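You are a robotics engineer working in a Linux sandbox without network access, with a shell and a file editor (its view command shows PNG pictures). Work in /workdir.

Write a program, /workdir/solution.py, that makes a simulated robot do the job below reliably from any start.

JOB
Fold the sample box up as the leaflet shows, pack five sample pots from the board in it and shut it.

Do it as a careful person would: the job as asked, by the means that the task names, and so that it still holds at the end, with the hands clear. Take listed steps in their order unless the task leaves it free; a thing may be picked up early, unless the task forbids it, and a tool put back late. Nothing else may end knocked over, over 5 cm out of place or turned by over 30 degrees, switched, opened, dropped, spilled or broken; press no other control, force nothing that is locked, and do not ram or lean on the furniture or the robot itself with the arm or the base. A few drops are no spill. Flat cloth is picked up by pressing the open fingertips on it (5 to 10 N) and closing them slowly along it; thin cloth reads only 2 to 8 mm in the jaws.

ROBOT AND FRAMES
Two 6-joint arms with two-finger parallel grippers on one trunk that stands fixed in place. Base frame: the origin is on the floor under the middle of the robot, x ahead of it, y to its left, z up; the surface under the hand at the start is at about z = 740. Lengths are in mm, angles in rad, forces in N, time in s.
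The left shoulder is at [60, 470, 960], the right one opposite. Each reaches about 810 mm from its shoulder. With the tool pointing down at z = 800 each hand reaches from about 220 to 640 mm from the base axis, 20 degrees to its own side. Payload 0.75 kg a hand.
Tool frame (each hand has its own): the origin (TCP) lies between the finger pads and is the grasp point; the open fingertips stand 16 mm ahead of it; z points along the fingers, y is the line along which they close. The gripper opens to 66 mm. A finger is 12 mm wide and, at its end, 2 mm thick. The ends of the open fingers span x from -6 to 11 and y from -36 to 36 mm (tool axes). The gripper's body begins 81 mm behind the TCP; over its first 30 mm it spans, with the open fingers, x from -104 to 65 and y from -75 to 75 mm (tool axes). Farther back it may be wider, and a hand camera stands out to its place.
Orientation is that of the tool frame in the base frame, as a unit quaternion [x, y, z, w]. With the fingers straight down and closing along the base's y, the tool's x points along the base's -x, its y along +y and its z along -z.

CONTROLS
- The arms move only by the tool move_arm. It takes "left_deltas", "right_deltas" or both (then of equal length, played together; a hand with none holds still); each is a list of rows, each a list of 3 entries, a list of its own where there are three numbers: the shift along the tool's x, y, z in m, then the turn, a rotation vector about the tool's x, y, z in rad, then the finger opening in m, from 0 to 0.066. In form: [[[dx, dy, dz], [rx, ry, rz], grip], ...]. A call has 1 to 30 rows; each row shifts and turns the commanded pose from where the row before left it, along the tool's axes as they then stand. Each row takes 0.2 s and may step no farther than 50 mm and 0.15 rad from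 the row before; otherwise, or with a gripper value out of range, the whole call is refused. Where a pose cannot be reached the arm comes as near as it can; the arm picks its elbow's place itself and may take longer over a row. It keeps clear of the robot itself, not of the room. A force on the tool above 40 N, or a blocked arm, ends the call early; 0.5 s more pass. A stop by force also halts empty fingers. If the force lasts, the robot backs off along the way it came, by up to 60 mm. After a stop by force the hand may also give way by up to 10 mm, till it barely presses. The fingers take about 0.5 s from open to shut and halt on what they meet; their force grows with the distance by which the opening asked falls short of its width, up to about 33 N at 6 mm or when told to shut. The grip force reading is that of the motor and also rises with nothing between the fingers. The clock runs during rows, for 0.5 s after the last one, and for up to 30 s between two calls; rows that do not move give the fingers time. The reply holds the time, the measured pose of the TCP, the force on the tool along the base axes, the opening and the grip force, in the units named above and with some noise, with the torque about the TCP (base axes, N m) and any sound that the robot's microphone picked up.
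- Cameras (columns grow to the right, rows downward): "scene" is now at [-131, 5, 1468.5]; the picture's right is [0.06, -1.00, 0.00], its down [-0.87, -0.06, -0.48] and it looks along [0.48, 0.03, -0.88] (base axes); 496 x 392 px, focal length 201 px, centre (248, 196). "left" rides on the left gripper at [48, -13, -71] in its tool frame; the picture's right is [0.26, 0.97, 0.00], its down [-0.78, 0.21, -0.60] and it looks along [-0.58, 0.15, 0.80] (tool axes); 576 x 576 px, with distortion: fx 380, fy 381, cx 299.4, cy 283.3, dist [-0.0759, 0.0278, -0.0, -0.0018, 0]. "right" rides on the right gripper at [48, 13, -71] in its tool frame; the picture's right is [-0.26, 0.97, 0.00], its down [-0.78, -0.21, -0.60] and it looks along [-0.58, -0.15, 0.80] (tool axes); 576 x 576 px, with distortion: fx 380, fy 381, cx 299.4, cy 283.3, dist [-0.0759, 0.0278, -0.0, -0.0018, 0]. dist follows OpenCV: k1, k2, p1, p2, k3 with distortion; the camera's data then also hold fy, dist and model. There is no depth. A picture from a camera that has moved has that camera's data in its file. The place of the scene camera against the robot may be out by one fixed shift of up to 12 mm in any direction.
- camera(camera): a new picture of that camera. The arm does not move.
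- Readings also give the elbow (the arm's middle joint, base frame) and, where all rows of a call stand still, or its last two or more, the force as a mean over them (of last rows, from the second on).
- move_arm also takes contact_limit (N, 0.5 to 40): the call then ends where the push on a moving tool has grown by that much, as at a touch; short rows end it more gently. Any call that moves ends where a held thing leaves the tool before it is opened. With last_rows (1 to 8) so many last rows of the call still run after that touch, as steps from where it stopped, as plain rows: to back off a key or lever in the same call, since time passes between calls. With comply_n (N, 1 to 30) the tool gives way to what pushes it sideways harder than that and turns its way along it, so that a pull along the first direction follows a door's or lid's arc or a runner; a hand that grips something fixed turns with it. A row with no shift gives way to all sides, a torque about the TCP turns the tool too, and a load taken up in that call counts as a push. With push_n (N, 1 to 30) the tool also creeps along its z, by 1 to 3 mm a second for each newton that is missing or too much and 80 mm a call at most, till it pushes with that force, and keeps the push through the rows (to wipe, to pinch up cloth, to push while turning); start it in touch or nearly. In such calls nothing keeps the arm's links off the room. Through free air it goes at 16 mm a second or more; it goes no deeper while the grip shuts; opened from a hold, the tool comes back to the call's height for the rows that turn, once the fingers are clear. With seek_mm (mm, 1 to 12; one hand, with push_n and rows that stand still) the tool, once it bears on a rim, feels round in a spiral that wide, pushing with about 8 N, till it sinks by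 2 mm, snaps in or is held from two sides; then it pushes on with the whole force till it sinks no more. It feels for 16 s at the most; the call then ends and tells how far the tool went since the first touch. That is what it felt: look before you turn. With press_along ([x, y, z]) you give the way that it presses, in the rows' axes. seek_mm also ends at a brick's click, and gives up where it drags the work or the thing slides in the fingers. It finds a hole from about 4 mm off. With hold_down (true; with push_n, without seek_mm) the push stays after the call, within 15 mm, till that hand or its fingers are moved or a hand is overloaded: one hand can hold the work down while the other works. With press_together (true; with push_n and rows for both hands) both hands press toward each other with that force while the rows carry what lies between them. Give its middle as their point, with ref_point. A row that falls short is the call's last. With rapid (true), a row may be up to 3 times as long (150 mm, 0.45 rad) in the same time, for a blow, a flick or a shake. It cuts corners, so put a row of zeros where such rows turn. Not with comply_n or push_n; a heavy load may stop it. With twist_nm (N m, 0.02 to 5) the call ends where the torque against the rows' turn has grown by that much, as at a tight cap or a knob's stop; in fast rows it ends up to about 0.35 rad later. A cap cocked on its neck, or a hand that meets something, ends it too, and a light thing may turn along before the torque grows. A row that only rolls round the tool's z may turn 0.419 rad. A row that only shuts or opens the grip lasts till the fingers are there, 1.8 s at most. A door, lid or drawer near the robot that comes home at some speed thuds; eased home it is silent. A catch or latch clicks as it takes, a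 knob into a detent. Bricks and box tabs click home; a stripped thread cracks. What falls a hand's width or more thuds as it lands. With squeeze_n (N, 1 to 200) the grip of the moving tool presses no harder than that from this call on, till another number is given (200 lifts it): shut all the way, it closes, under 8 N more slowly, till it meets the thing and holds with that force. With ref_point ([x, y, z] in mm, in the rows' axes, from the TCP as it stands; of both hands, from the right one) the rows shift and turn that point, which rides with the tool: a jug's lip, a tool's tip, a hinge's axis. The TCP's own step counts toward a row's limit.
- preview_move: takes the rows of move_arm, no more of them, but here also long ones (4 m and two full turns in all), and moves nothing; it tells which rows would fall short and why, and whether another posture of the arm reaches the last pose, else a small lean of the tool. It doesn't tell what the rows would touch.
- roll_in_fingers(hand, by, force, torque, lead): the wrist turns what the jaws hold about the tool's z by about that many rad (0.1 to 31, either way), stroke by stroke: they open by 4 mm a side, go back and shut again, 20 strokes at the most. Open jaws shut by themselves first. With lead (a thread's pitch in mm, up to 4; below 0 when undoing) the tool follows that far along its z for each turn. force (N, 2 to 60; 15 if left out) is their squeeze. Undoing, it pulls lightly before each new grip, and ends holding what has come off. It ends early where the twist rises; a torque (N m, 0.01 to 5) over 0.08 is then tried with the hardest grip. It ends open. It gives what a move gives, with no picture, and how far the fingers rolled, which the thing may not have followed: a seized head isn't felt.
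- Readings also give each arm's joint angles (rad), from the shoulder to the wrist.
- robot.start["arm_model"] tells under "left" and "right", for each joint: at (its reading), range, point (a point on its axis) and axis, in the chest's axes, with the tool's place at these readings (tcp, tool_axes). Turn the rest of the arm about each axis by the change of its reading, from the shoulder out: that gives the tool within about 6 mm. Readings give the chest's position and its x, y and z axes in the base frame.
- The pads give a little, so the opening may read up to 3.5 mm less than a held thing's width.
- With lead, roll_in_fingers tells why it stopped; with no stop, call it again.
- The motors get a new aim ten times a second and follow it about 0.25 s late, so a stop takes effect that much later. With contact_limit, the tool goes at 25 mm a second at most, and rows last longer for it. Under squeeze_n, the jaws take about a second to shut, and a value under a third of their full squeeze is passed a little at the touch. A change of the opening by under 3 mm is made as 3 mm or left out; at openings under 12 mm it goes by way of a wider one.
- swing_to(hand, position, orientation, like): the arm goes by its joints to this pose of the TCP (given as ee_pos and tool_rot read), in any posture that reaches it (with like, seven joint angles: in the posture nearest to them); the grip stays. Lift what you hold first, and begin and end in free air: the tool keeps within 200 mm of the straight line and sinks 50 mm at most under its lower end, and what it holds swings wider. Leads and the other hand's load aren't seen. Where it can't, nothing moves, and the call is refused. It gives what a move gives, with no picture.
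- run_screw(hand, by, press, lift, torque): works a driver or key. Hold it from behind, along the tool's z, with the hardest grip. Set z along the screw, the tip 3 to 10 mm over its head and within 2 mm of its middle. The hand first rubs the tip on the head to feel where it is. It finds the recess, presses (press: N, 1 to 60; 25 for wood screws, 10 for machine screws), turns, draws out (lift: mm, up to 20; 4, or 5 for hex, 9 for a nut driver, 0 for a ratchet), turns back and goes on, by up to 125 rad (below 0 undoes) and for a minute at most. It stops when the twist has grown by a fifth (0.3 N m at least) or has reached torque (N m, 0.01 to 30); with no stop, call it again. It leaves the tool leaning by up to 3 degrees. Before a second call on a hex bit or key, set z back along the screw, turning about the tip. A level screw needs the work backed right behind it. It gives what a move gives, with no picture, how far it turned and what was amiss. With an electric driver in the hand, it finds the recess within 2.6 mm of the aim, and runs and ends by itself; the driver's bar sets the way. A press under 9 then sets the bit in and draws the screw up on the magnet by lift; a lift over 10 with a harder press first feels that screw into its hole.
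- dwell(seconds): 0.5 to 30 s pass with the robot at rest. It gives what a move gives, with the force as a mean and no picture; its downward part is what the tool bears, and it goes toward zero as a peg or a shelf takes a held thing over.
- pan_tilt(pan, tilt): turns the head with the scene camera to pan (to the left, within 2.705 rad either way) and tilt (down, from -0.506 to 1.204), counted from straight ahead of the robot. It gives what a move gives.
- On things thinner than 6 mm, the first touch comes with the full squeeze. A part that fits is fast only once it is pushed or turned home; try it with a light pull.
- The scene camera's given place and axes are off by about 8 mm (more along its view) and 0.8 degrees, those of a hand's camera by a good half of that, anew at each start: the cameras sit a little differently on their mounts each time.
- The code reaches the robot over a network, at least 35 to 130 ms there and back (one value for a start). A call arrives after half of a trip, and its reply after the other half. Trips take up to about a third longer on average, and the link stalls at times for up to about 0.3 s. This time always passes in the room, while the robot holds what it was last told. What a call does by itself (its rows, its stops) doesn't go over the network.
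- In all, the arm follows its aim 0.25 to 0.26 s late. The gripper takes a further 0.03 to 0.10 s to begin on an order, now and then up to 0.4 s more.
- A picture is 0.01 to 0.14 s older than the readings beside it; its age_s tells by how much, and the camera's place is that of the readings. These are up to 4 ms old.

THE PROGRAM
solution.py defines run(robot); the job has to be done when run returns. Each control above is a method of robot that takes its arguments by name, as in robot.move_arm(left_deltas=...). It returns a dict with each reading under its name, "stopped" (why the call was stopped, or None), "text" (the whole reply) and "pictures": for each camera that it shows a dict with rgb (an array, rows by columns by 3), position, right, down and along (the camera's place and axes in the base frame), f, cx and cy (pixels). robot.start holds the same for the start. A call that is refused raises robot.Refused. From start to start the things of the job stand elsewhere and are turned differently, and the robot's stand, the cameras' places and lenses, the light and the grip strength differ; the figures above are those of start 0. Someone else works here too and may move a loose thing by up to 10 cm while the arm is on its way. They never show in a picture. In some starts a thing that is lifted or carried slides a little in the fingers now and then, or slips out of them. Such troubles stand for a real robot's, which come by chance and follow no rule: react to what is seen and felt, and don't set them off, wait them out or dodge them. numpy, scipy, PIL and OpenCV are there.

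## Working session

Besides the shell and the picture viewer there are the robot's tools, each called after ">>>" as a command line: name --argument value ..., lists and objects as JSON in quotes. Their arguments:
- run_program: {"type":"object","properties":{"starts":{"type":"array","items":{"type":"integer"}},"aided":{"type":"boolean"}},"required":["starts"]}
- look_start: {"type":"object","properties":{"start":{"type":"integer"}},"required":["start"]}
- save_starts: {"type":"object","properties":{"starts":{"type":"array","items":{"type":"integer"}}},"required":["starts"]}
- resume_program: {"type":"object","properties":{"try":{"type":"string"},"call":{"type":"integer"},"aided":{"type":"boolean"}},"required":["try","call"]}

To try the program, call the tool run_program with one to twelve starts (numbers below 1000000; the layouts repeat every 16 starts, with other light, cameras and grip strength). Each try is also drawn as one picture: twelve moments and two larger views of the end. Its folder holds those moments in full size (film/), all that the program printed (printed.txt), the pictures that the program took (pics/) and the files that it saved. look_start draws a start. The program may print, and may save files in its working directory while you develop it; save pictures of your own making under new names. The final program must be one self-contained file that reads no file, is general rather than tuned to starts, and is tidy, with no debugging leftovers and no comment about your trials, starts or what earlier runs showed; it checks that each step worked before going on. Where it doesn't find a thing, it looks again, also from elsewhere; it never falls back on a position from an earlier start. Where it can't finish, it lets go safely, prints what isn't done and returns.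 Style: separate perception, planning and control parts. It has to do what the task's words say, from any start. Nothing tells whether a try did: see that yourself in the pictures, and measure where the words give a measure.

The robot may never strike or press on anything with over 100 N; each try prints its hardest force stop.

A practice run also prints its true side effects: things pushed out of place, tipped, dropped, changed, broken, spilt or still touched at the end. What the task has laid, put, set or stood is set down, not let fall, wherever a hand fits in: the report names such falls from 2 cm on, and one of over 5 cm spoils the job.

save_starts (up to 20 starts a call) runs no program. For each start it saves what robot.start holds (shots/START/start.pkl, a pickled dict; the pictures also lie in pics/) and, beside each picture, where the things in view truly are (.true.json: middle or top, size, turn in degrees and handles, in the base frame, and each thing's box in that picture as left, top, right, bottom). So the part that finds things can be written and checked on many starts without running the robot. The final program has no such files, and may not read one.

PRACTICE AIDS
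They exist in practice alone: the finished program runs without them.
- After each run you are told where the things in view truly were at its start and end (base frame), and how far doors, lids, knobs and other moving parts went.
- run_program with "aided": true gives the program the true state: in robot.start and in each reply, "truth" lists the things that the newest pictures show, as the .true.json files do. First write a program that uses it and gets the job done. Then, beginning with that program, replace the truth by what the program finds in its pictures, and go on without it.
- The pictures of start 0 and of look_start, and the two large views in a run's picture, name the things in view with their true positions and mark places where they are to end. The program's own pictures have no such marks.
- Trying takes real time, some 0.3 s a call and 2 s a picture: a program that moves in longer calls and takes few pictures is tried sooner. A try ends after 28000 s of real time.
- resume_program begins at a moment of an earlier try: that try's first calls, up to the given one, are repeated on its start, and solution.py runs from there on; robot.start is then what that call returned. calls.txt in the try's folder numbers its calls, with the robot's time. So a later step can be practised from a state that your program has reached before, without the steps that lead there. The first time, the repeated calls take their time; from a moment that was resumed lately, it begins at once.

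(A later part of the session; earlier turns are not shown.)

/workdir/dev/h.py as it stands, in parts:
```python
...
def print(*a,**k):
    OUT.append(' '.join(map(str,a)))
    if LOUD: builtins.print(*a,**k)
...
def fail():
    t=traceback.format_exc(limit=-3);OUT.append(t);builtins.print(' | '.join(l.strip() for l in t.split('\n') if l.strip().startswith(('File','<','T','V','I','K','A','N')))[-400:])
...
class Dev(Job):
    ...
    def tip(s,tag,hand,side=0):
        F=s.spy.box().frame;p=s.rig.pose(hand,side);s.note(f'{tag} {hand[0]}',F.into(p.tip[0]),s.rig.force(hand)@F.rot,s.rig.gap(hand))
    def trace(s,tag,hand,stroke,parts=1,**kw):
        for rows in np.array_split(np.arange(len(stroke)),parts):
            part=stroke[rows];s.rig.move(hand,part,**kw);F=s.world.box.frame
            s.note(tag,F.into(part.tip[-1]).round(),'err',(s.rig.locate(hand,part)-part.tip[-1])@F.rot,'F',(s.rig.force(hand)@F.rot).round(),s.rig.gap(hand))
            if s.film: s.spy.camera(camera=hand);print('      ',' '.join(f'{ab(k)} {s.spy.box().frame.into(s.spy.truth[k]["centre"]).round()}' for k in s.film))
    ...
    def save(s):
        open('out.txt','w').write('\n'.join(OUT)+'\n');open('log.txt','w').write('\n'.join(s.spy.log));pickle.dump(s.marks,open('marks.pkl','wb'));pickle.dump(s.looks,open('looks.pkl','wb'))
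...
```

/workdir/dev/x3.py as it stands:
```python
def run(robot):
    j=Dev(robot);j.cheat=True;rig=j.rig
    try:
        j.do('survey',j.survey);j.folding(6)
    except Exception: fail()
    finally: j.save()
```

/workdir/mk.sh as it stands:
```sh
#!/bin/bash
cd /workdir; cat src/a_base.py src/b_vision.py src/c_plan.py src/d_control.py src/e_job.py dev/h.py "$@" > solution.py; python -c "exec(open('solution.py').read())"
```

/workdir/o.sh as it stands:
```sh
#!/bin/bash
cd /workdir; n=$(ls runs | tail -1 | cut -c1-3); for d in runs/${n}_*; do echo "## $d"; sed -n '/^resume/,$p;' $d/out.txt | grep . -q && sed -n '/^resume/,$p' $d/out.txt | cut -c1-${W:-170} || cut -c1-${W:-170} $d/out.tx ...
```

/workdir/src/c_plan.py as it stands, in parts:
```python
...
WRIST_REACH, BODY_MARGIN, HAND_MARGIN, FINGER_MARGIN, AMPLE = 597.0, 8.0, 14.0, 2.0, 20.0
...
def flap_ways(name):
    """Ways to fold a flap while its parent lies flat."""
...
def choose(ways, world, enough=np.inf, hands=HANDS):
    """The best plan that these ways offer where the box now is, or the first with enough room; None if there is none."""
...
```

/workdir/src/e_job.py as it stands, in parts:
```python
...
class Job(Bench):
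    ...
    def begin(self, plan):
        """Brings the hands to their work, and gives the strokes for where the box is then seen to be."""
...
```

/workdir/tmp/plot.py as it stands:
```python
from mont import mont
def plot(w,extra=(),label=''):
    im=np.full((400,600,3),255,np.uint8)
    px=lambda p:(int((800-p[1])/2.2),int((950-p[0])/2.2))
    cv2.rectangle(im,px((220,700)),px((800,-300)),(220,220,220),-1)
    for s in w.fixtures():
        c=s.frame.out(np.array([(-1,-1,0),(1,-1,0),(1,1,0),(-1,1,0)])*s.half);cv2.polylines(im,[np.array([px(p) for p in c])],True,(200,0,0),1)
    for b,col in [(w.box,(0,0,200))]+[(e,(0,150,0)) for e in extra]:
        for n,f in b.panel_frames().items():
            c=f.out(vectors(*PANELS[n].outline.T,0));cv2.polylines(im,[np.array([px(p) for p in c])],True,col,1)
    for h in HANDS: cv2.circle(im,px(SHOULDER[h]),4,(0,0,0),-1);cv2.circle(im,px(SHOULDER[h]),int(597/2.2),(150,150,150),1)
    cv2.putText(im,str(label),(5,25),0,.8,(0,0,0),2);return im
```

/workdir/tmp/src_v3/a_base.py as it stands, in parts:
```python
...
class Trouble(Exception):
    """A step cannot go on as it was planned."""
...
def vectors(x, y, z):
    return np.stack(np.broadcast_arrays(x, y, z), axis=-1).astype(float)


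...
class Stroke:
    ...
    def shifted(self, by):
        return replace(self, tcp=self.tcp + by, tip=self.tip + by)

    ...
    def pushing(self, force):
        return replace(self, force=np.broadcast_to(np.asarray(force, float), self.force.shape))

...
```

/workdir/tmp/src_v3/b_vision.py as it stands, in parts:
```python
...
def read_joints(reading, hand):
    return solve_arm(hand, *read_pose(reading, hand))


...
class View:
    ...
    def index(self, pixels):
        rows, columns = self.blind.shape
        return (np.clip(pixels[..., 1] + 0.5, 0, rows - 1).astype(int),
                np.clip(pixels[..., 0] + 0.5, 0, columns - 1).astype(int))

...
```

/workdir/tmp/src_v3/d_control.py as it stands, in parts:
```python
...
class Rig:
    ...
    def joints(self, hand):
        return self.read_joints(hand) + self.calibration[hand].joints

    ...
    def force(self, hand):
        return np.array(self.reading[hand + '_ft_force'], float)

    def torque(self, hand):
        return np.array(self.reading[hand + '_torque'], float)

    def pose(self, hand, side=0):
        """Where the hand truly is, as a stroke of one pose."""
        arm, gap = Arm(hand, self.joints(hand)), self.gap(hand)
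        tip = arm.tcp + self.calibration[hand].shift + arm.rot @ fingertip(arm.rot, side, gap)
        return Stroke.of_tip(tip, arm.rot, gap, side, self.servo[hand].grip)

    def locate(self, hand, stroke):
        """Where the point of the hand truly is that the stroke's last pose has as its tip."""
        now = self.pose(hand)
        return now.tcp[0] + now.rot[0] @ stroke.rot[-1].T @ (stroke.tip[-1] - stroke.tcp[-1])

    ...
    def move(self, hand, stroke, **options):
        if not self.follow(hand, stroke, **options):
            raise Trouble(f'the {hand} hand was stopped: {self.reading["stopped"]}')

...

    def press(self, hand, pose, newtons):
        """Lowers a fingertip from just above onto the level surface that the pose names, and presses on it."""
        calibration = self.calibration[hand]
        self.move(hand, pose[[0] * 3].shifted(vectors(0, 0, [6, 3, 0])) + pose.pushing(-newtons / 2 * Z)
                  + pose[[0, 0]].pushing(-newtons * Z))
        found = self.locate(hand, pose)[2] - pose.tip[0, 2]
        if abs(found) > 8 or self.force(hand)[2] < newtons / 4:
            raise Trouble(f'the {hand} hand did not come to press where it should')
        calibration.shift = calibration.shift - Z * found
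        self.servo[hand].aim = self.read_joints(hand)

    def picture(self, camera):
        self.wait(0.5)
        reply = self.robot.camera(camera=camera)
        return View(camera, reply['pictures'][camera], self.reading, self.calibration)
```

```bash
cd /workdir && cat src/b_vision.py
```

```text
# ======================================================================================================================
# Perception: models of the things are laid over the pictures and moved until their edges match
# ======================================================================================================================

# How the logarithms of red, green and blue rise from the surroundings into a thing; UNKNOWN takes any change.
CARD_TONE, BOARD_TONE, WHITE_TONE, UNKNOWN = np.array([[-1.2, 3.4, -1.2], [-3, 6.3, -3], [0, 0, 0.8], [0, 0, 0]])
ANY_TONES = np.array([[0, 1, 0], [-1, 2, -1], [1.5, 0, -1.5]], np.float32)
CLEAR_EDGE = 0.2
JOINT_DOUBT = np.radians([0.5, 1.2, 1.5, 2.0, 3.0, 2.0])
MOUNT_DOUBT = {'scene': (8, 8, 8, 0.8, 0.8, 0.8), 'left': (4, 4, 4, 0.3, 0.3, 0.3), 'right': (4, 4, 4, 0.3, 0.3, 0.3)}
POSE_DOUBT = (0.8, 0.8, 0.8, 0.2, 0.2, 0.2)


@dataclass
class Calibration:
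    """Where a camera is said to sit on its hand, and how the arm and the camera differ from what is said."""
    seat: Frame = None
    joints: np.ndarray = field(default_factory=lambda: np.zeros(6))
    shift: np.ndarray = field(default_factory=lambda: np.zeros(3))
    mount: np.ndarray = field(default_factory=lambda: np.zeros(6))


def read_pose(reading, hand):
    return np.array(reading[hand + '_ee_pos'], float), Rotation.from_quat(reading[hand + '_tool_rot']).as_matrix()


def read_joints(reading, hand):
    return solve_arm(hand, *read_pose(reading, hand))


def read_gap(reading, hand):
    return float(np.clip(reading[hand + '_finger_gap'], 0, FULL_GAP))


def read_camera(picture):
    axes = Rotation.from_matrix(np.column_stack([picture['right'], picture['down'], picture['along']]))
    return Frame(np.array(picture['position'], float), axes.as_matrix())


def first_calibrations(start):
    seats = {hand: Frame(*read_pose(start, hand)).inverse() @ read_camera(start['pictures'][hand]) for hand in HANDS}
    return {camera: Calibration(seats.get(camera)) for camera in ('scene',) + HANDS}


class View:
    """One picture and the place of the camera that took it."""

    def __init__(self, camera, picture, reading, calibrations):
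        self.camera, self.calibrations = camera, calibrations
        self.tones = np.log(cv2.GaussianBlur(picture['rgb'].astype(np.float32), (0, 0), 0.8) + 10)
        self.focal = np.array([picture['f'], picture.get('fy', picture['f'])])
        self.centre = np.array([picture['cx'], picture['cy']])
        self.distortion = np.array(picture.get('dist', np.zeros(5)), float)
        self.joints = {hand: read_joints(reading, hand) for hand in HANDS}
        self.gaps = {hand: read_gap(reading, hand) for hand in HANDS}
        self.mounted = calibrations[camera].seat or read_camera(picture)
        if camera in HANDS:
            tool = read_camera(picture) @ self.mounted.inverse()
            self.joints[camera] = solve_arm(camera, tool.origin, tool.rot)
        self.nudge = np.zeros(6)
        self.blind = self.find_blind()

    def carrier(self):
        """The true frame of the hand that carries the camera."""
        if self.camera not in HANDS:
            return Frame.flat(0, 0, 0)
        calibration = self.calibrations[self.camera]
        arm = Arm(self.camera, self.joints[self.camera] + calibration.joints)
        return Frame(arm.tcp + calibration.shift, arm.rot) @ Frame.of_step(self.nudge)

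    def frame(self):
        return self.carrier() @ self.mounted @ Frame.of_step(self.calibrations[self.camera].mount)

    def project(self, points):
        """Pixels of points given in the camera's frame."""
        flat = points[..., :2] / np.maximum(points[..., 2:], 1)
        x, y = flat[..., 0], flat[..., 1]
        k1, k2, p1, p2, _ = self.distortion
        r2 = np.minimum(x * x + y * y, 2.5)
        skew = np.stack([2 * p1 * x * y + p2 * (r2 + 2 * x * x), p1 * (r2 + 2 * y * y) + 2 * p2 * x * y], -1)
        return (flat * (1 + k1 * r2 + k2 * r2 * r2)[..., None] + skew) * self.focal + self.centre

    def rays(self, pixels):
        matrix = np.array([[self.focal[0], 0, self.centre[0]], [0, self.focal[1], self.centre[1]], Z])
        flat = cv2.undistortPoints(np.asarray(pixels, float).reshape(-1, 1, 2), matrix, self.distortion)[:, 0]
        return unit(vectors(*flat.T, 1)) @ self.frame().rot.T

    def find_blind(self, cell=4):
        """The pixels in which the robot itself, or the rim of the picture, is in the way."""
        rows, columns = self.tones.shape[:2]
        grid = np.stack(np.meshgrid(np.arange(cell / 2, columns, cell), np.arange(cell / 2, rows, cell)), -1)
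        eye, rays = self.frame().origin, self.rays(grid)
        blind = PLINTH.hides(eye, eye + 1500 * rays, 6)
        for hand in HANDS:
            if hand == self.camera:
                centres, radii = self.carrier().out(hand_balls(self.gaps[hand])) - eye, HAND_BALLS[:, 3] + 3
                centres, radii = centres[BALL_SIDES != 0], radii[BALL_SIDES != 0]
            else:
                arm = Arm(hand, self.joints[hand] + self.calibrations[hand].joints)
                centres, radii = arm.balls(self.gaps[hand]) - eye, BALL_RADII + 8
            ahead = np.maximum(rays @ centres.T, 0)
            blind |= ((centres ** 2).sum(-1) - ahead ** 2 < radii ** 2).any(-1)
        blind = cv2.resize(blind.reshape(grid.shape[:2]).astype(np.uint8), (columns, rows), interpolation=0)
        return np.pad(blind[3:-3, 3:-3], 3, constant_values=1) > 0

    def index(self, pixels):
        rows, columns = self.blind.shape
        return (np.clip(pixels[..., 1] + 0.5, 0, rows - 1).astype(int),
                np.clip(pixels[..., 0] + 0.5, 0, columns - 1).astype(int))

    def match(self, inner, outer, tone):
        """For each row of pairs of points in the camera's frame, how well the pairs lie across edges."""
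        inner, outer = self.index(self.project(inner)), self.index(self.project(outer))
        strength = edge_strength(self.tones[inner] - self.tones[outer], tone) / CLEAR_EDGE
        return (np.clip(strength - 0.4, -0.4, 1) * ~(self.blind[inner] | self.blind[outer])).mean(-1)


def edge_strength(change, tone):
    strength = (change * tone).sum(-1)
    return strength if tone.any(-1).all() else np.where(tone.any(-1), strength, np.linalg.norm(change @ ANY_TONES.T, axis=-1))


@dataclass
class Edges:
    """Points on the edges of a thing, each with the way along and out of the edge, its tone and the part it is on."""
    points: np.ndarray
    along: np.ndarray
    outward: np.ndarray
    tone: np.ndarray
    part: np.ndarray

    @staticmethod
    def of_outline(corners, step, tone, part=0, closed=True):
        """For corners that run counterclockwise round a flat face."""
        corners = np.asarray(corners, float)
        ends = np.roll(corners, -1, axis=0)
        normal = unit(np.cross(corners - corners[0], ends - corners[0]).sum(0))
        points, along = [], []
        for a, b in zip(corners, ends if closed else ends[:-1]):
            count = int(np.linalg.norm(b - a) / step + 0.3)
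            points += [a + (b - a) * (i + 0.5) / count for i in range(count)]
            along += [unit(b - a)] * count
        return Edges(np.array(points), np.array(along), np.cross(along, normal), np.tile(tone, (len(points), 1)),
                     np.full(len(points), part))

    def __len__(self):
        return len(self.points)

    def __add__(self, other):
        return Edges(*(np.concatenate(pair) for pair in zip(vars(self).values(), vars(other).values())))

    def __getitem__(self, chosen):
        return Edges(*(part[chosen] for part in vars(self).values()))

    def placed(self, frames):
        origins, rots = np.array([f.origin for f in frames])[self.part], np.array([f.rot for f in frames])[self.part]
        return Edges(rotate(rots, self.points) + origins, rotate(rots, self.along), rotate(rots, self.outward),
                     self.tone, np.zeros_like(self.part))


class Shape:
    """A rigid thing on the table, with the numbers that place it: x, y and yaw."""

    def __init__(self, values, outline=None):
        self.values, self.outline = np.array(values, float), outline

    def frames(self, view):
        return [on_table(self.values[:3])]

    def edges(self, view):
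        return self.outline


def trace_blank():
    """The edges of all panels, and for each point on a crease the number of the panel that turns about it."""
    def rectangle(xs, ys):
        return vectors(np.take(sorted(xs), (0, 1, 1, 0)), np.take(sorted(ys), (0, 0, 1, 1)), CARD)

    names, traced, creases = list(PANELS), [], []
    for number, (name, panel) in enumerate(PANELS.items()):
        corners = vectors(*panel.outline.T, CARD)
        if cv2.contourArea(panel.outline.astype(np.float32), oriented=True) < 0:
            corners = corners[::-1]
        edges = Edges.of_outline(corners, 5, CARD_TONE, number)
        crease = np.zeros(len(edges), int)
        for other, neighbour in enumerate(PANELS.values()):
            beyond = (edges.points + 1.2 * edges.outward)[:, :2]
            meets = [cv2.pointPolygonTest(neighbour.outline.astype(np.float32), tuple(p), False) > 0 for p in beyond]
            if other != number:
                crease[meets] = max(number, other)
        if name == 'inner wall':
            on_tab = (np.abs(np.abs(edges.points[:, 0]) - np.mean(TAB_SPAN)) < np.ptp(TAB_SPAN) / 2)
            edges.points[on_tab & (edges.outward[:, 1] < -0.9), 1] -= TAB_LENGTH
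        traced.append(edges)
        creases.append(crease)
    for side in (-1, 1):
        slot = Edges.of_outline(rectangle(np.multiply(side, SLOT_SPAN), SLOT_ROW), 4, -CARD_TONE, names.index('base'))
        traced.append(slot)
        creases.append(np.zeros(len(slot), int))
    return sum(traced[1:], traced[0]), np.concatenate(creases)


BLANK_EDGES, BLANK_CREASES = trace_blank()


class BoxShape(Shape):
    """The box, with the angle of every panel after its place."""

    def __init__(self, box):
        super().__init__(np.r_[box.place, list(box.angles.values())])

    @property
    def box(self):
        return Box(*self.values[:3], dict(zip(list(PANELS)[1:], self.values[3:])))

    def frames(self, view):
        return list(self.box.panel_frames().values())

    def edges(self, view):
        frames, eye = self.frames(view), view.frame().origin
        angles = np.r_[90.0, self.values[3:]]
        edges = BLANK_EDGES[np.abs(angles[BLANK_CREASES]) > 30]
        creased = BLANK_CREASES[np.abs(angles[BLANK_CREASES]) > 30] > 0
        raised = np.array([frame.rot[2, 2] < 0.97 or frame.out(PANELS[name].frame.origin)[2] > TABLE_Z + 8
                           for name, frame in zip(PANELS, frames)])[edges.part]
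        edges.tone[raised | creased] = UNKNOWN
        edges.points[raised, 2] = CARD / 2
        placed = edges.placed(frames)
        near = placed.points + 5 * unit(eye - placed.points)
        hidden = [solid.hides(eye, near) & (edges.part != part) for part, solid in enumerate(self.box.solids().values())]
        return edges[~np.any(hidden, axis=0)]


class PotShape(Shape):
    """A pot, placed by x, y, an idle yaw and the height of its foot over the table."""

    def frames(self, view):
        return [Frame.flat(*self.values[:2], 0, TABLE_Z + self.values[3])]

    def edges(self, view):
        circle = np.linspace(0, 360, 36, endpoint=False)
        outward = vectors(cosd(circle), sind(circle), 0)
        rim = Edges(POT_RADIUS * outward + POT_HEIGHT * Z, np.cross(Z, outward), outward,
                    np.tile(WHITE_TONE, (len(circle), 1)), np.zeros(len(circle), int))
        rim.points[outward @ self.frames(view)[0].into(view.frame().origin) > POT_RADIUS, 2] -= POT_LID
        return rim


class Fingers(Shape):
    """The two open fingers of the hand that carries the camera."""

    def frames(self, view):
        return [view.carrier()]

    def edges(self, view):
        lines = []
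        for side in (-1, 1):
            inner, outer = vectors([-1.14, 9.12], side * (view.gaps[view.camera] / 2 - 0.18), TIP_AHEAD)
            corners = [inner + vectors(-10.2, 2.4 * side, -30), inner, outer, outer + vectors(5, 10.7 * side, -25)]
            lines.append(Edges.of_outline(corners, 1.6, UNKNOWN, closed=False))
        return lines[0] + lines[1]


class Sighting:
    """One thing in one view: where its edges should show, and where edges do show nearby."""

    def __init__(self, view, shape, screens=()):
        self.view, self.shape, self.screens = view, shape, screens

    def visible(self):
        edges = self.shape.edges(self.view)
        points, frame = edges.placed(self.shape.frames(self.view)).points, self.view.frame()
        local = frame.into(points)
        seen = local[:, 2] > 20
        if not isinstance(self.shape, Fingers):
            seen &= ~self.view.blind[self.view.index(self.view.project(local))]
        for solid in self.screens:
            seen &= ~solid.hides(frame.origin, points)
        return edges[seen]

    def pixels(self, offset=0.0):
        points = self.edges.placed(self.shape.frames(self.view)).points
        return self.view.project(self.view.frame().into(points + offset))

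    def measure(self, reach):
        self.edges = self.visible()
        placed, pixels = self.edges.placed(self.shape.frames(self.view)), self.pixels()
        self.normals = unit(self.pixels(placed.along) - pixels)[:, ::-1] * (1, -1)
        self.normals *= np.sign(((self.pixels(placed.outward) - pixels) * self.normals).sum(-1) + 1e-9)[:, None]
        self.found, self.weights = pixels, np.zeros(len(pixels))
        if not len(pixels):
            return
        steps = np.arange(-reach - 1.5, reach + 1.6, 0.5)
        line = (pixels[:, None] + steps[:, None] * self.normals[:, None]).astype(np.float32)
        tones = cv2.remap(self.view.tones, line, None, cv2.INTER_LINEAR, borderMode=cv2.BORDER_REPLICATE)
        strength, steps = edge_strength(tones[:, :-4] - tones[:, 4:], self.edges.tone[:, None]), steps[2:-2]
        best = np.argmax((strength * np.exp(-0.5 * (steps / reach) ** 2))[:, 1:-1], axis=1) + 1
        before, peak, after = (strength[np.arange(len(best)), best + k] for k in (-1, 0, 1))
        between = np.clip((before - after) / np.minimum(before + after - 2 * peak, -1e-6) / 2, -1, 1)
        self.found = pixels + (steps[best] + between / 2)[:, None] * self.normals
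        self.weights = np.clip(2 * peak / CLEAR_EDGE - 0.3, 0, 1)

    def misses(self):
        return ((self.found - self.pixels()) * self.normals).sum(-1)

    def agreement(self):
        """For each visible point of an edge, how far the picture bears it out."""
        self.measure(4)
        return self.weights * (np.abs(self.misses()) < 2.2)


def adjust(sightings, unknowns, reaches):
    """Changes the unknowns, given as (values, expected values, doubts), until the models' edges lie on the pictures'."""
    free = [(values, i, mean, doubt) for values, means, doubts in unknowns
            for i, (mean, doubt) in enumerate(zip(np.broadcast_to(means, len(values)).tolist(), doubts)) if doubt > 0]
    for reach in reaches:
        for sighting in sightings:
            sighting.measure(reach)
        misses, weights = np.concatenate([s.misses() for s in sightings]), np.concatenate([s.weights for s in sightings])
        slopes = np.zeros((len(misses), len(free)))
        for column, (values, i, _, doubt) in enumerate(free):
            values[i] += doubt / 100
            slopes[:, column] = 100 * (misses - np.concatenate([s.misses() for s in sightings]))
            values[i] -= doubt / 100
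        astray, step = np.array([(mean - values[i]) / doubt for values, i, mean, doubt in free]), np.zeros(len(free))
        for _ in range(8):
            trust = slopes.T * weights / (1 + ((misses - slopes @ step) / (reach / 4)) ** 2) / 4
            step = np.linalg.solve(trust @ slopes + np.eye(len(free)), trust @ misses + astray)
        for (values, i, _, doubt), change in zip(free, step):
            values[i] += change * doubt


def grid(*axes):
    return np.stack(np.meshgrid(*axes, indexing='ij'), -1).reshape(-1, len(axes))


def around(middle, reach, step):
    return middle + step * np.arange(-round(reach / step), round(reach / step) + 1)


def rate_places(view, shape, places, slack, count=110):
    """How well the picture shows the thing at each of many places (x, y, yaw), give or take the slack."""
    edges = shape.edges(view).placed(shape.frames(view))
    edges = edges[np.unique(np.linspace(0, len(edges) - 1, count).astype(int))]
    home, camera = on_table(shape.values[:3]), view.frame()
    pairs = [home.into(edges.points + way * slack * edges.outward) for way in (-1, 1)]
    ratings = []
    for some in np.array_split(places, len(places) // 2000 + 1):
        rots, origins = np.swapaxes(turn(2, some[:, 2]), 1, 2), vectors(some[:, :1], some[:, 1:2], TABLE_Z)
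        ratings.append(view.match(*(camera.into(points @ rots + origins) for points in pairs), edges.tone))
    return np.concatenate(ratings)


def search(view, shape, places, step, yaw_step):
    """Puts the thing at the best of these places, which lie a step apart; tells how well it shows there."""
    ratings = rate_places(view, shape, places, step)
    best = places[np.argsort(ratings)[-40:]]
    finer = (best[:, None] + grid(*[around(0, s / 2, s / 4) for s in (step, step, yaw_step)])).reshape(-1, 3)
    ratings = rate_places(view, shape, finer, max(step / 2, 3.0), 300)
    shape.values[:3] = finer[np.argmax(ratings)]
    return ratings.max()


def align(view, shape, reach):
    """Turns a hand's view by up to so many degrees, till the thing shows where it is held to be."""
    edges = Sighting(view, shape).visible().placed(shape.frames(view))
    camera, hand = view.frame(), view.carrier()
    turns = grid(around(0, reach, 0.8), around(0, reach, 0.8), around(0, reach, 2.0))
    rots = Rotation.from_rotvec(turns, degrees=True).as_matrix()
    slack = 0.014 * np.linalg.norm(edges.points - camera.origin, axis=1, keepdims=True)
    ratings = view.match(*(camera.into(edges.points + way * slack * edges.outward) @ rots for way in (-1, 1)), edges.tone)
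    rot = view.mounted.rot @ rots[np.argmax(ratings)] @ view.mounted.rot.T
    pivot = hand.into(camera.origin)
    view.nudge[:] = np.r_[pivot - rot @ pivot, np.degrees(to_rotvec(rot))]
    view.blind = view.find_blind()


def find_mount(view):
    """From the sight of its own fingers, finds where a hand's camera sits."""
    fingers, mount = Fingers([]), view.calibrations[view.camera].mount
    sighting = Sighting(view, fingers)
    mount[:] = 0
    sighting.measure(1)
    shifts = grid(around(0, 13, 1), around(0, 12, 1), around(0, 14, 2))
    pixels = view.project(view.mounted.into(sighting.edges.points) - shifts[:, None])
    tones = cv2.GaussianBlur(view.tones, (0, 0), 1.5)
    change = tones[view.index(pixels - 3 * sighting.normals)] - tones[view.index(pixels + 3 * sighting.normals)]
    mount[:3] = shifts[np.argmax(np.minimum(edge_strength(change, UNKNOWN), 0.4).mean(-1))]
    adjust([sighting], [(mount, 0, MOUNT_DOUBT[view.camera])], (8, 5, 3))
    return sighting.agreement().mean()


def calibrate(views, shape):
    """Finds the errors of the arms and cameras, together with the place of the box, from several views of it."""
    calibrations, sightings = views[0].calibrations, [Sighting(view, shape) for view in views]
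    unknowns = [(shape.values, shape.values, (30, 30, 10))]
    for camera in sorted({view.camera for view in views}):
        unknowns.append((calibrations[camera].mount, 0, MOUNT_DOUBT[camera]))
        if camera in HANDS:
            unknowns += [(calibrations[camera].joints, 0, JOINT_DOUBT), (calibrations[camera].shift, 0, (1.5, 1.5, 1.5))]
    for view in views:
        if view.camera in HANDS:
            sightings.append(Sighting(view, Fingers([])))
            unknowns.append((view.nudge, 0, POSE_DOUBT))
    adjust(sightings, unknowns, (5, 4, 3))
    return [s.agreement().mean() for s in sightings]


def find_blank(view):
    shape = BoxShape(Box(400, 0, 0))
    search(view, shape, grid(np.arange(190, 680, 14.0), np.arange(-480, 560, 14.0), np.arange(-180, 180, 6.0)), 14, 6)
    sighting = Sighting(view, shape)
    adjust([sighting], [(shape.values, shape.values, (30, 30, 10))], (3, 2))
    return shape if sighting.agreement().sum() > 130 else None


def find_pots(view, middle, reach, foot, least=0.45):
    """The pots that stand at this height near a place, the clearest first."""
    eye = view.frame().origin
    step = max(2.0, np.linalg.norm(eye - vectors(*middle, TABLE_Z)) / 250)
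    places = grid(around(middle[0], reach[0], step), around(middle[1], reach[1], step), [0.0])
    ratings = rate_places(view, PotShape([*middle, 0, foot]), places, 2 + step / 2)
    pots = []
    while ratings.max() > least and len(pots) < 2 * POT_COUNT:
        pot = PotShape([*places[np.argmax(ratings)], foot])
        adjust([Sighting(view, pot)], [(pot.values, pot.values, (5, 5))], (4, 3))
        ratings[np.linalg.norm(places[:, :2] - pot.values[:2], axis=1) < 1.7 * POT_RADIUS] = -1
        pots.append(vectors(*pot.values[:2], TABLE_Z + foot))
    return pots


def find_board(view, pots):
    middle = np.median(pots, axis=0)
    corners = vectors(*(np.array([(-1, -1), (1, -1), (1, 1), (-1, 1)]) * BOARD_HALF[:2]).T, 2 * BOARD_HALF[2])
    shape = Shape([*middle[:2], 0], Edges.of_outline(corners, 5, BOARD_TONE))
    places = grid(around(middle[0], 60, 6), around(middle[1], 60, 6), np.arange(0, 180, 3.0))
    inside = np.abs(rotate(turn(2, -places[:, 2:]), np.array(pots) - vectors(places[:, :1], places[:, 1:2], 0)))
    carried = (inside[..., :2] < np.array(BOARD_HALF[:2]) - POT_RADIUS / 2).all(-1).sum(-1)
    search(view, shape, places[carried == carried.max()], 6, 3)
    adjust([Sighting(view, shape, map(pot_solid, pots))], [(shape.values, shape.values, (4, 4, 2))], (2,))
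    return shape.values


def find_leaflet(view):
    """The place of the leaflet, which faces the robot, or None."""
    shape = Shape([600, 400, -90], Edges.of_outline(LEAFLET_SHEET, 8, WHITE_TONE))
    places = grid(np.arange(300, 950, 16.0), np.arange(-800, 800, 16.0), np.arange(-150, -29, 5.0))
    if search(view, shape, places, 16, 5) < 0.4:
        return None
    adjust([Sighting(view, shape)], [(shape.values, shape.values, (10, 10, 4))], (3, 2))
    return shape.values


def fit_box(views, box, screens, reaches=(12, 8, 5, 3)):
    """Fits a box that is nearly right to these views, and tells how well they bear it out, from 0 to 1."""
    shape = BoxShape(box)
    sightings = [Sighting(view, shape, screens) for view in views]
    doubts = [6, 6, 2] + [4 * (angle > 10) for angle in box.angles.values()]
    unknowns = [(shape.values, shape.values.copy(), doubts)] + [(view.nudge, 0, POSE_DOUBT) for view in views]
    adjust(sightings, unknowns, reaches)
    agreement = np.concatenate([s.agreement() for s in sightings])
    weights = 1 + np.concatenate([s.edges.tone.any(-1) for s in sightings])
    return shape.box, (weights * agreement).sum() / (weights.sum() + 20)


def find_box(view, box, screens, reach, sweep):
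    """Looks for the box, in the shape that it is held to have, within so many mm and degrees of its last place."""
    shape = BoxShape(box)
    step = np.linalg.norm(view.frame().origin - box.frame.origin) / 60
    yaw_step = step / 2.5
    search(view, shape, grid(around(box.x, reach, step), around(box.y, reach, step), around(box.yaw, sweep, yaw_step)), step, yaw_step)
    return fit_box([view], shape.box, screens, (6, 4, 3))
```

```bash
cd /workdir && ./o.sh; tail -12 runs/070_start7/log.txt; cat tmp/w1.py; ls runs/070_start7 runs/070_start7/film
```

```text
## runs/070_start7
resume front wall 807.8 807.9
  plan right lid wing left 11 6.75
   fit 326 l 0 0.84 [-5.3 -0.   0.3] 
      326 camera  0
      327 move_arm l [395.9 125.8 764.3] F[-3.  2.  1.] g65.9 7
      328 move_arm l [394.9 125.5 762. ] F[-1.  1.  8.] g65.9 6
   STOP 328 move_arm stopped in row 6 (left hand): the force on the tool passed its limit at 43 N (the readings
Traceback (most recent call last):
  File "solution.py", line 1788, in prise
    rig.press(hand, seat[0], 14)
    ~~~~~~~~~^^^^^^^^^^^^^^^^^^^
  File "solution.py", line 1660, in press
    self.move(hand, pose[[0] * 3].shifted(vectors(0, 0, [6, 3, 0])) + pose.pushing(-newtons / 2 * Z)
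    ~~~~~~~~~^^^^^^^^^^^^^^^^^^^^^^^^^^^^^^^^^^^^^^^^^^^^^^^^^^^^^^^^^^^^^^^^^^^^^^^^^^^^^^^^^^^^^^^
  File "solution.py", line 1652, in move
    raise Trouble(f'the {hand} hand was stopped: {self.reading["stopped"]}')
<run_path>.Trouble: the left hand was stopped: stopped in row 6 (left hand): the force on the tool passed its limit at 43 N (the readings are from after the stop); the co
323 move_arm l [420.1 148.9 884.9] F[-0. -0.  0.] g65.9 29
324 move_arm l [392.5 129.4 832.2] F[ 1. -2.  2.] g65.9 13
325 dwell  0
326 camera  0
327 move_arm l [395.9 125.8 764.3] F[-3.  2.  1.] g65.9 7
328 move_arm l [394.9 125.5 762. ] F[-1.  1.  8.] g65.9 6exec(open('tmp/why.py').read())
def mark(run,name):
    m=pickle.load(open(f'/workdir/runs/{run}/marks.pkl','rb'));return loads(m[name][2])[0]
def rows(way,hand,w):
    F=w.box.frame@way.frame
    for n,s in way.strokes.items():
        p=s.placed(F);q=solve_arm(hand,p.tcp,p.rot);jr=joint_room(hand,q);i=jr.argmin()
        print('   ',n,round(jr.min()),i,np.round(q[i],2).tolist())
runs/070_start7:
calls.txt
film
film.png
log.txt
looks.pkl
marks.pkl
out.txt
pics
printed.txt
solution.py

runs/070_start7/film:
00_767s.png
01_767s.png
02_767s.png
03_808s.png
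04_808s.png
05_808s.png
06_808s.png
07_808s.png
08_808s.png
09_823s.png
10_823s.png
11_823s.png
```

```bash
cd /workdir && ls runs/070_start7/pics; tail -5 runs/070_start7/calls.txt | cut -c1-400; cat runs/070_start7/printed.txt | cut -c1-300; cat tmp/why.py; cat mont.py
```

```text
375_left.json
375_left.png
379_left.json
379_left.png
324 817.8 s move_arm
325 818.8 s dwell
326 818.8 s camera
327 821.0 s move_arm
328 822.9 s move_arm
Traceback (most recent call last): | File "solution.py", line 1788, in prise | File "solution.py", line 1660, in press | File "solution.py", line 1652, in move | <run_path>.Trouble: the left hand was stopped: stopped in row 6 (left hand): the force on the tool passed its limit at 43 N (the readings 
exec(open("tmp/p1.py").read().rsplit("if __name__",1)[0]);exec(open('tmp/plot.py').read())
def why(way,hand,w):
    path=way.outline.placed(w.box.frame);q=solve_arm(hand,path.tcp,path.rot);balls=Arm(hand,q).balls(way.outline.gap)
    print(' joint',joint_room(hand,q).min().round(),'rim',round(min(99,rim_room(w,way.stages))),'jump',np.abs(np.diff(q,axis=0)).max().round(1),'edge',np.round(min(-TABLE.distance(path.tip[path.tip[:,2]<745]),default=99)))
    names=['plinth','board']+(['sheet','plate'] if w.leaflet is not None else [])+['pot']*len(w.pots)
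    for st in way.stages:
        ww=w.bent(st);S=list(zip(names,ww.fixtures()))+[('packed',s) for s in ww.contents()]+list(ww.box.raised_solids().items());o=[]
        for n,s in S:
            c=s.distance(balls)-BALL_RADII;c=np.where(ON_FINGER,np.inf if n in way.touching else 3*(c-FINGER_MARGIN),c-BODY_MARGIN)
            if c.min()<8: i,k=np.unravel_index(c.argmin(),c.shape);o.append(f'{n} {c.min():.0f} row{i} ball{HAND_BALLS[k,:3].astype(int) if k<len(HAND_BALLS) else "fore"}')
        print('  ',{k[:7]:v for k,v in st.items()},'table',np.where(ON_FINGER,np.inf,balls[...,2]-743-BALL_RADII-BODY_MARGIN).min().round(),o)
    if way.held_on: print('  hold',plan_hold(OTHER[hand],w,way,balls)[1])
import cv2,numpy as np,glob,sys
def mont(ims,cols,scale=1.0,out='tmp/a.png'):
    H=max(i.shape[0] for i in ims);W=max(i.shape[1] for i in ims)
    ims=[np.pad(i,((0,H-i.shape[0]),(0,W-i.shape[1]),(0,0))) for i in ims]
    while len(ims)%cols: ims.append(ims[0]*0)
    g=np.vstack([np.hstack(ims[i:i+cols]) for i in range(0,len(ims),cols)])
    if scale!=1: g=cv2.resize(g,None,fx=scale,fy=scale,interpolation=cv2.INTER_AREA if scale<1 else cv2.INTER_CUBIC)
    cv2.imwrite(out,g)
if __name__=='__main__':
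    # mont.py run pattern slice cols scale
    run=glob.glob(f'runs/{int(sys.argv[1]):03d}_*')[0]
    fs=sorted(glob.glob(f'{run}/pics/*{sys.argv[2]}.png'))
    fs=eval('fs['+sys.argv[3]+']') if ':' in sys.argv[3] else [fs[int(i)] for i in sys.argv[3].split(',')]
    ims=[]
    for f in fs:
        im=cv2.imread(f)
        if 'scene' in f:
            im=cv2.resize(im[60:300,110:390],(576,494),interpolation=cv2.INTER_CUBIC)
        else: im=im[::-1,::-1].copy()
        im=(255*(im/255.)**0.75).astype(np.uint8)
        cv2.putText(im,f.split('/')[-1][:-4],(5,25),0,0.8,(0,255,255),2); ims.append(im)
    mont(ims,int(sys.argv[4]),float(sys.argv[5]))
```

View /workdir/runs/070_start7/film/11_823s.png

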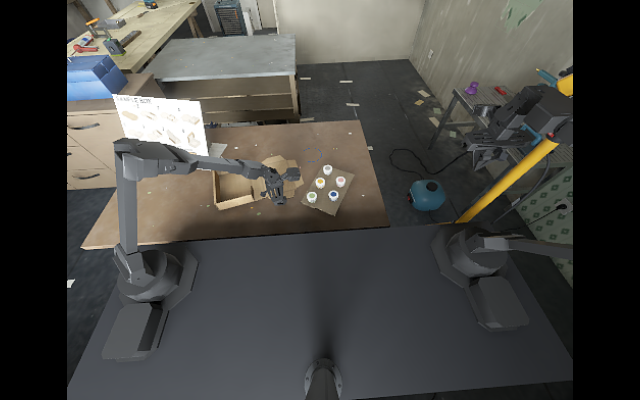

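```bash
cd /workdir && cp -r src tmp/src_v4 && cat > dev/x5.py <<'E'
def run(robot):
    j=Dev(robot);j.cheat=True;rig=j.rig;e=j.extra
    try:
        plan=choose(flap_ways('right lid wing'),j.world,AMPLE-5);strokes=j.begin(plan);hand=plan.hand
        print('q',np.round(rig.joints(hand),2).tolist(),rig.calibration[hand].shift,np.degrees(rig.calibration[hand].joints))
        j.trace('descend',hand,strokes['descend'])
        s=strokes['seat'][0]
        for dz,f in ((6,0),(3,0),(0,0),(0,3),(0,6),(0,9),(0,12),(0,14)):
            j.trace(f'press {dz} {f}',hand,s.shifted(dz*Z).pushing(-f*Z));print('      ',rig.torque(hand)*10,np.round(1000*(rig.servo[hand].ordered-rig.read_joints(hand))))
    except Exception: fail()
    finally: j.save()
E
./mk.sh dev/x5.py; grep -h "F\[" runs/069_start7/log.txt | tail -30 | cut -c1-100; cat runs/069_start7/out.txt | cut -c1-150 | tail -30
```

```text
303 move_arm l [453.9 415.2 761.5] F[-4.  2.  7.] g9.0 6
304 move_arm l [453.2 417.8 762.5] F[ 5. -1. -3.] g14.1 4
305 move_arm l [452.7 417.4 763.3] F[ 6. -2.  0.] g8.3 4
306 move_arm l [452.8 415.3 762.1] F[-8.  2. 12.] g9.0 7
307 move_arm l [453.3 417.7 761.7] F[ 5. -1. -3.] g14.1 4
308 move_arm l [452.7 417.9 762.6] F[ 6. -0. -1.] g8.3 4
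309 move_arm l [452.8 415.8 761.5] F[-7.  3.  8.] g9.0 7
310 move_arm l [453.1 417.4 836.2] F[-0. -0. -2.] g33.9 7
311 move_arm r [411.5 103.3 823.5] F[ 0.  0. -3.] g0.0 7
312 move_arm r [ 256.7 -474.4 1038.3] F[ 2. -0.  1.] g0.0 25
313 move_arm l [447.7 420.8 848.1] F[ 4. -0. -2.] g49.9 20
314 move_arm l [448.2 420.7 819.8] F[ 1. -0.  1.] g49.9 1
315 move_arm l [447.4 420.7 807.2] F[ 0.  0. 19.] g49.6 6
316 move_arm l [447.8 420.9 806.9] F[-6. -0. 23.] g50.2 8
317 move_arm l [448.1 420.7 806.7] F[-7.  0. 31.] g50.2 8
318 move_arm l [449.3 420.7 807.4] F[ 0. -1. 10.] g50.6 8
319 move_arm l [447.9 421.8 865.2] F[-0. -0. -3.] g49.9 3
320 move_arm l [ 463.1  215.4 1007.5] F[ 1.  1. -2.] g65.9 13
/workdir/runs/068_start7/marks.pkl
resume squeezed 767.4 767.4
   SOUND 303 ['heard: click, click'] ['heard']
   tilt [  0. -76.   9.] err [ 1.6  1.  -1.2] F [ 3. -3.  7.] 9.0 | 474,350,-165 RS:89 RFE:89 RBE:83 FW:90 WT:80 IW:100 LS:89 LFE:89 LBE:87
       [90.5, 80.0, 100.5] []
   open [  0. -76.   9.] err [ 1.9 -0.6 -1.4] F [-4.  3. -3.] 14.1 | 474,350,-165 IW:99
       [89.5, 80.3, 98.7] []
   shut [  0. -76.   9.] err [ 2.5  1.7 -0.5] F [-5.  4.  0.] 8.3 | 474,350,-165 
       [89.6, 81.5, 99.0] []
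   tilt [  0. -76.   9.] err [ 2.7  0.7 -0.6] F [ 7. -4. 12.] 9.0 | 473,351,-165 WT:84 IW:97
       [90.5, 83.9, 96.7] []
   open [  0. -76.   9.] err [ 1.9 -0.5 -2.2] F [-5.  2. -3.] 14.1 | 473,351,-165 IW:95
       [89.4, 84.0, 95.1] []
   shut [  0. -76.   9.] err [ 2.3  1.1 -1.2] F [-6.  2. -1.] 8.3 | 473,351,-165 
       [89.5, 84.8, 95.7] []
   tilt [  0. -76.   9.] err [ 2.7  0.3 -1.2] F [ 6. -5.  8.] 9.0 | 473,351,-165 WT:87
       [90.5, 86.6, 94.0] []
   left | 473,351,-165 IW:93
       [89.4, 86.3, 92.8] []
       [89.5, 90.2, 88.9] []
   top 20 [  0. -70.  53.] err [ 2.3 -0.3 -0.3] F [ 6. -1. 23.] 50.2 | 472,350,-165 WT:91 IW:88
       [89.5, 90.7, 88.4] []
   top 26 [  0. -70.  53.] err [ 2.  -0.1 -0.5] F [ 7. -2. 31.] 50.2 | 472,350,-165 
       [89.7, 90.9, 88.3] []
   top 0 [  0. -70.  53.] err [0.8 0.3 0.2] F [-0.  1. 10.] 50.6 | 474,350,-165 
       [89.4, 90.9, 88.3] []
       [89.4, 90.9, 88.3] []
   fit 322 l 54 0.77 [-5.2  3.7  0.4] RS:+4
== front wall call 322 t 808 474,350,-165 
```

>>> resume_program --try "069_start7" --call 322 --aided true

```text
start 7: the program ran to its end; ended at 827 s after 13 calls; force stops 0; side effects: trim bench is still touched; picture: runs/071_start7/film.png
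truly, at the start (base frame, mm): sample box middle [404.0, 277.0, 741.0], turned -96.0 degrees; sample pot middle [378.0, 3.0, 761.0], turned -148.0 degrees; sample box inside top [405.0, 277.0, 743.0], turned -96.0 degrees; sample pot middle [453.0, -127.0, 761.0], turned -97.0 degrees; sample pot middle [453.0, -37.0, 761.0], turned -114.0 degrees; sample pot middle [528.0, -77.0, 761.0], turned -80.0 degrees; sample pot middle [378.0, -87.0, 761.0], turned -131.0 degrees; sample box front wall middle [305.0, 288.0, 741.0], turned to -0.0 degrees (shut 90.0, open 0.0); sample box wall top middle [278.0, 291.0, 741.0], turned to -0.0 degrees (shut 90.0, open 0.0); sample box right side middle [389.0, 151.0, 741.0], turned to 0.0 degrees (shut 90.0, open 0.0); sample box inner wall middle [251.0, 294.0, 741.0], turned to -0.0 degrees (shut 90.0, open 0.0); sample box right front ear middle [290.0, 163.0, 741.0], turned to -0.0 degrees (shut 90.0, open 0.0); sample box back wall middle [502.0, 266.0, 741.0], turned to -0.0 degrees (shut 90.0, open 0.0); sample box left side middle [418.0, 402.0, 741.0], turned to 0.0 degrees (shut 90.0, open 0.0); sample box left front ear middle [318.0, 413.0, 741.0], turned to -0.0 degrees (shut 90.0, open 0.0); sample box right back ear middle [487.0, 140.0, 741.0], turned to 0.0 degrees (shut 90.0, open 0.0)
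truly, at the end (base frame, mm): sample box middle [474.0, 350.0, 742.0], turned -165.0 degrees; sample pot middle [378.0, 3.0, 761.0], turned -148.0 degrees; sample box inside top [474.0, 348.0, 743.0], turned -165.0 degrees; sample pot middle [453.0, -127.0, 761.0], turned -97.0 degrees; sample pot middle [453.0, -37.0, 761.0], turned -114.0 degrees; sample pot middle [528.0, -77.0, 761.0], turned -80.0 degrees; sample pot middle [378.0, -87.0, 761.0], turned -131.0 degrees; sample box right lid wing middle [412.0, 131.0, 742.0], turned to 0.0 degrees (shut 90.0, open 0.0); sample box lid middle [523.0, 164.0, 742.0], turned to 0.0 degrees (shut 90.0, open 0.0); sample box lid flap middle [545.0, 78.0, 742.0], turned to 0.1 degrees (shut 90.0, open 0.0); sample box back wall middle [499.0, 254.0, 742.0], turned to -0.0 degrees (shut 90.0, open 0.0); sample box right side middle [375.0, 324.0, 766.0], turned to 89.3 degrees (shut 90.0, open 0.0); board middle [434.0, -72.0, 744.0], turned -118.0 degrees; sample box left lid wing middle [635.0, 190.0, 742.0], turned to 0.3 degrees (shut 90.0, open 0.0); sample box inner wall middle [456.0, 415.0, 766.0], turned to 88.3 degrees (shut 90.0, open 0.0); sample box wall top middle [455.0, 419.0, 790.0], turned to 90.9 degrees (shut 90.0, open 0.0)
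truly, parts that move: sample box front wall turns from 90 (shut) to 0 (open) degrees: -0 at the start, -0 to -0 on the way, -0 at the end; sample box wall top turns from 90 (shut) to 0 (open) degrees: -0 at the start, -0 to 90.9 on the way, 90.9 at the end; sample box right side turns from 90 (shut) to 0 (open) degrees: 0 at the start, 0 to 89.3 on the way, 89.3 at the end; sample box inner wall turns from 90 (shut) to 0 (open) degrees: -0 at the start, -0 to 88.3 on the way, 88.3 at the end; sample box right front ear turns from 90 (shut) to 0 (open) degrees: -0 at the start, -0 to -0 on the way, -0 at the end; sample box back wall turns from 90 (shut) to 0 (open) degrees: -0 at the start, -0 to -0 on the way, -0 at the end; sample box left side turns from 90 (shut) to 0 (open) degrees: 0 at the start, 0 to 89.3 on the way, 89.3 at the end; sample box left front ear turns from 90 (shut) to 0 (open) degrees: -0 at the start, -0 to -0 on the way, -0 at the end
```

```bash
cd /workdir && ./o.sh
```

```text
## runs/071_start7
resume front wall 807.8 807.9
   fit 326 l 0 0.82 [-5.3  0.4  0.3] 
q [-0.78, 0.46, 1.76, -0.05, 0.71, 0.56] [0.5 0.9 2.8] [ 0.4 -0.4  1.  -0.  -0.1 -0.9]
   descend [158. 185.   7.] err [ 2.5 -1.5 -1.7] F [ 1. -3.  1.] 65.9 | 474,350,-165 RS:89 RFE:89 RBE:83 FW:89 WT:91 IW:88 LS:89 LFE:89 LBE:86
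   press 6 0 [158. 185.   6.] err [ 1.9 -0.4 -1. ] F [ 2. -4.  1.] 65.9 | 474,350,-165 
       [-0.2 -0.2  0. ] [  3.  -4. -17.  -3.   2.  11.]
   press 3 0 [158. 185.   3.] err [ 2.  -0.9  0.7] F [ 3. -6.  8.] 65.9 | 474,350,-165 
       [ 2.   4.  -1.5] [  2.  -0. -16.   3. -11.  -9.]
   press 0 0 [158. 185.   0.] err [ 1.9 -0.6  3.7] F [ 5. -9. 15.] 65.9 | 474,350,-165 
       [ 2.   6.4 -2.9] [  2.   7. -16.   4. -15. -14.]
   press 0 3 [158. 185.   0.] err [ 1.8 -0.5  3.5] F [  6. -12.  19.] 65.9 | 474,350,-165 
       [ 0.4  7.1 -2.6] [  3.  12. -15.   1. -12. -11.]
   press 0 6 [158. 185.   0.] err [ 1.7 -0.1  3.4] F [  5. -11.  23.] 65.9 | 474,350,-165 
       [ 2.6 10.9 -3.8] [  3.  16. -10.   1. -13.  -9.]
   press 0 9 [158. 185.   0.] err [ 1.7 -0.1  3.3] F [  7. -12.  25.] 65.9 | 474,350,-165 
       [ 1.5 10.9 -3.3] [  3.  21.  -8.   2. -12.  -8.]
   press 0 12 [158. 185.   0.] err [ 1.7 -0.1  3.3] F [  6. -13.  27.] 65.9 | 474,350,-165 
       [ 0.4  9.5 -2.8] [  3.  25.  -4.   3. -15.  -7.]
   press 0 14 [158. 185.   0.] err [ 1.7 -0.   3.2] F [  5. -11.  30.] 65.9 | 474,350,-165 
       [ 1.8 12.8 -3.5] [  3.  28.  -3.   4. -14.  -7.]
```

```bash
cd /workdir && python - <<'E'
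s=open('src/d_control.py').read()
a=s.index("    def press(self, hand, pose, newtons):");b=s.index("    def picture(self, camera):")
s=s[:a]+'''    def press(self, hand, pose, newtons):
        """Feels for the level surface that the pose names, from just above it, and presses a fingertip on it."""
        calibration, astray = self.calibration[hand], 0.0
        for stroke in (pose[[0] * 3].shifted(vectors(0, 0, [6, 3, 1])) + pose.pushing(-3 * Z), pose[[0, 0]].pushing(-newtons * Z)):
            self.move(hand, stroke)
            found = self.locate(hand, pose)[2] - pose.tip[0, 2]
            astray += found
            if abs(astray) > 9:
                break
            calibration.shift = calibration.shift - Z * found
            self.servo[hand].aim = self.read_joints(hand)
        if abs(astray) > 9 or self.force(hand)[2] < newtons / 4:
            calibration.shift = calibration.shift + Z * (astray - found * (abs(astray) > 9))
            raise Trouble(f'the {hand} hand did not come to press where it should')

'''+s[b:]
open('src/d_control.py','w').write(s)
E
./mk.sh dev/x3.py
```

```text
(no output)
```

>>> resume_program --try "069_start7" --call 322 --aided true

```text
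start 7: the program ran to its end; ended at 1117 s after 123 calls; force stops 0; side effects: none; picture: runs/072_start7/film.png
truly, at the start (base frame, mm): sample box middle [404.0, 277.0, 741.0], turned -96.0 degrees; sample pot middle [378.0, 3.0, 761.0], turned -148.0 degrees; sample box inside top [405.0, 277.0, 743.0], turned -96.0 degrees; sample pot middle [453.0, -127.0, 761.0], turned -97.0 degrees; sample pot middle [453.0, -37.0, 761.0], turned -114.0 degrees; sample pot middle [528.0, -77.0, 761.0], turned -80.0 degrees; sample pot middle [378.0, -87.0, 761.0], turned -131.0 degrees; sample box front wall middle [305.0, 288.0, 741.0], turned to -0.0 degrees (shut 90.0, open 0.0); sample box wall top middle [278.0, 291.0, 741.0], turned to -0.0 degrees (shut 90.0, open 0.0); sample box right side middle [389.0, 151.0, 741.0], turned to 0.0 degrees (shut 90.0, open 0.0); sample box inner wall middle [251.0, 294.0, 741.0], turned to -0.0 degrees (shut 90.0, open 0.0); sample box right front ear middle [290.0, 163.0, 741.0], turned to -0.0 degrees (shut 90.0, open 0.0); sample box back wall middle [502.0, 266.0, 741.0], turned to -0.0 degrees (shut 90.0, open 0.0); sample box left side middle [418.0, 402.0, 741.0], turned to 0.0 degrees (shut 90.0, open 0.0); sample box left front ear middle [318.0, 413.0, 741.0], turned to -0.0 degrees (shut 90.0, open 0.0); sample box right back ear middle [487.0, 140.0, 741.0], turned to 0.0 degrees (shut 90.0, open 0.0)
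truly, at the end (base frame, mm): sample box middle [334.0, 480.0, 742.0], turned -163.0 degrees; sample pot middle [378.0, 3.0, 761.0], turned -148.0 degrees; sample box inside top [335.0, 478.0, 743.0], turned -163.0 degrees; sample pot middle [453.0, -127.0, 761.0], turned -97.0 degrees; sample pot middle [453.0, -37.0, 761.0], turned -114.0 degrees; sample pot middle [528.0, -77.0, 761.0], turned -80.0 degrees; sample pot middle [378.0, -87.0, 761.0], turned -131.0 degrees; sample box wall top middle [314.0, 548.0, 790.0], turned to 90.9 degrees (shut 90.0, open 0.0); sample box inner wall middle [315.0, 544.0, 766.0], turned to 88.3 degrees (shut 90.0, open 0.0); sample box front wall middle [313.0, 551.0, 766.0], turned to 89.4 degrees (shut 90.0, open 0.0); sample box left side middle [432.0, 508.0, 766.0], turned to 89.7 degrees (shut 90.0, open 0.0); sample box left back ear middle [426.0, 431.0, 766.0], turned to 86.4 degrees (shut 90.0, open 0.0); sample box right side middle [237.0, 451.0, 766.0], turned to 89.3 degrees (shut 90.0, open 0.0); sample box right back ear middle [284.0, 387.0, 766.0], turned to 82.8 degrees (shut 90.0, open 0.0); sample box back wall middle [362.0, 385.0, 742.0], turned to -0.0 degrees (shut 90.0, open 0.0); sample box left lid wing middle [480.0, 319.0, 760.0], turned to 100.3 degrees (shut 90.0, open 0.0)
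truly, parts that move: sample box front wall turns from 90 (shut) to 0 (open) degrees: -0 at the start, -0 to 89.4 on the way, 89.4 at the end; sample box wall top turns from 90 (shut) to 0 (open) degrees: -0 at the start, -0 to 90.9 on the way, 90.9 at the end; sample box right side turns from 90 (shut) to 0 (open) degrees: 0 at the start, 0 to 89.3 on the way, 89.3 at the end; sample box inner wall turns from 90 (shut) to 0 (open) degrees: -0 at the start, -0 to 88.3 on the way, 88.3 at the end; sample box right front ear turns from 90 (shut) to 0 (open) degrees: -0 at the start, -0 to -0 on the way, -0 at the end; sample box back wall turns from 90 (shut) to 0 (open) degrees: -0 at the start, -0.2 to -0 on the way, -0 at the end; sample box left side turns from 90 (shut) to 0 (open) degrees: 0 at the start, 0 to 89.8 on the way, 89.7 at the end; sample box left front ear turns from 90 (shut) to 0 (open) degrees: -0 at the start, -0 to 89.6 on the way, 89.6 at the end
```

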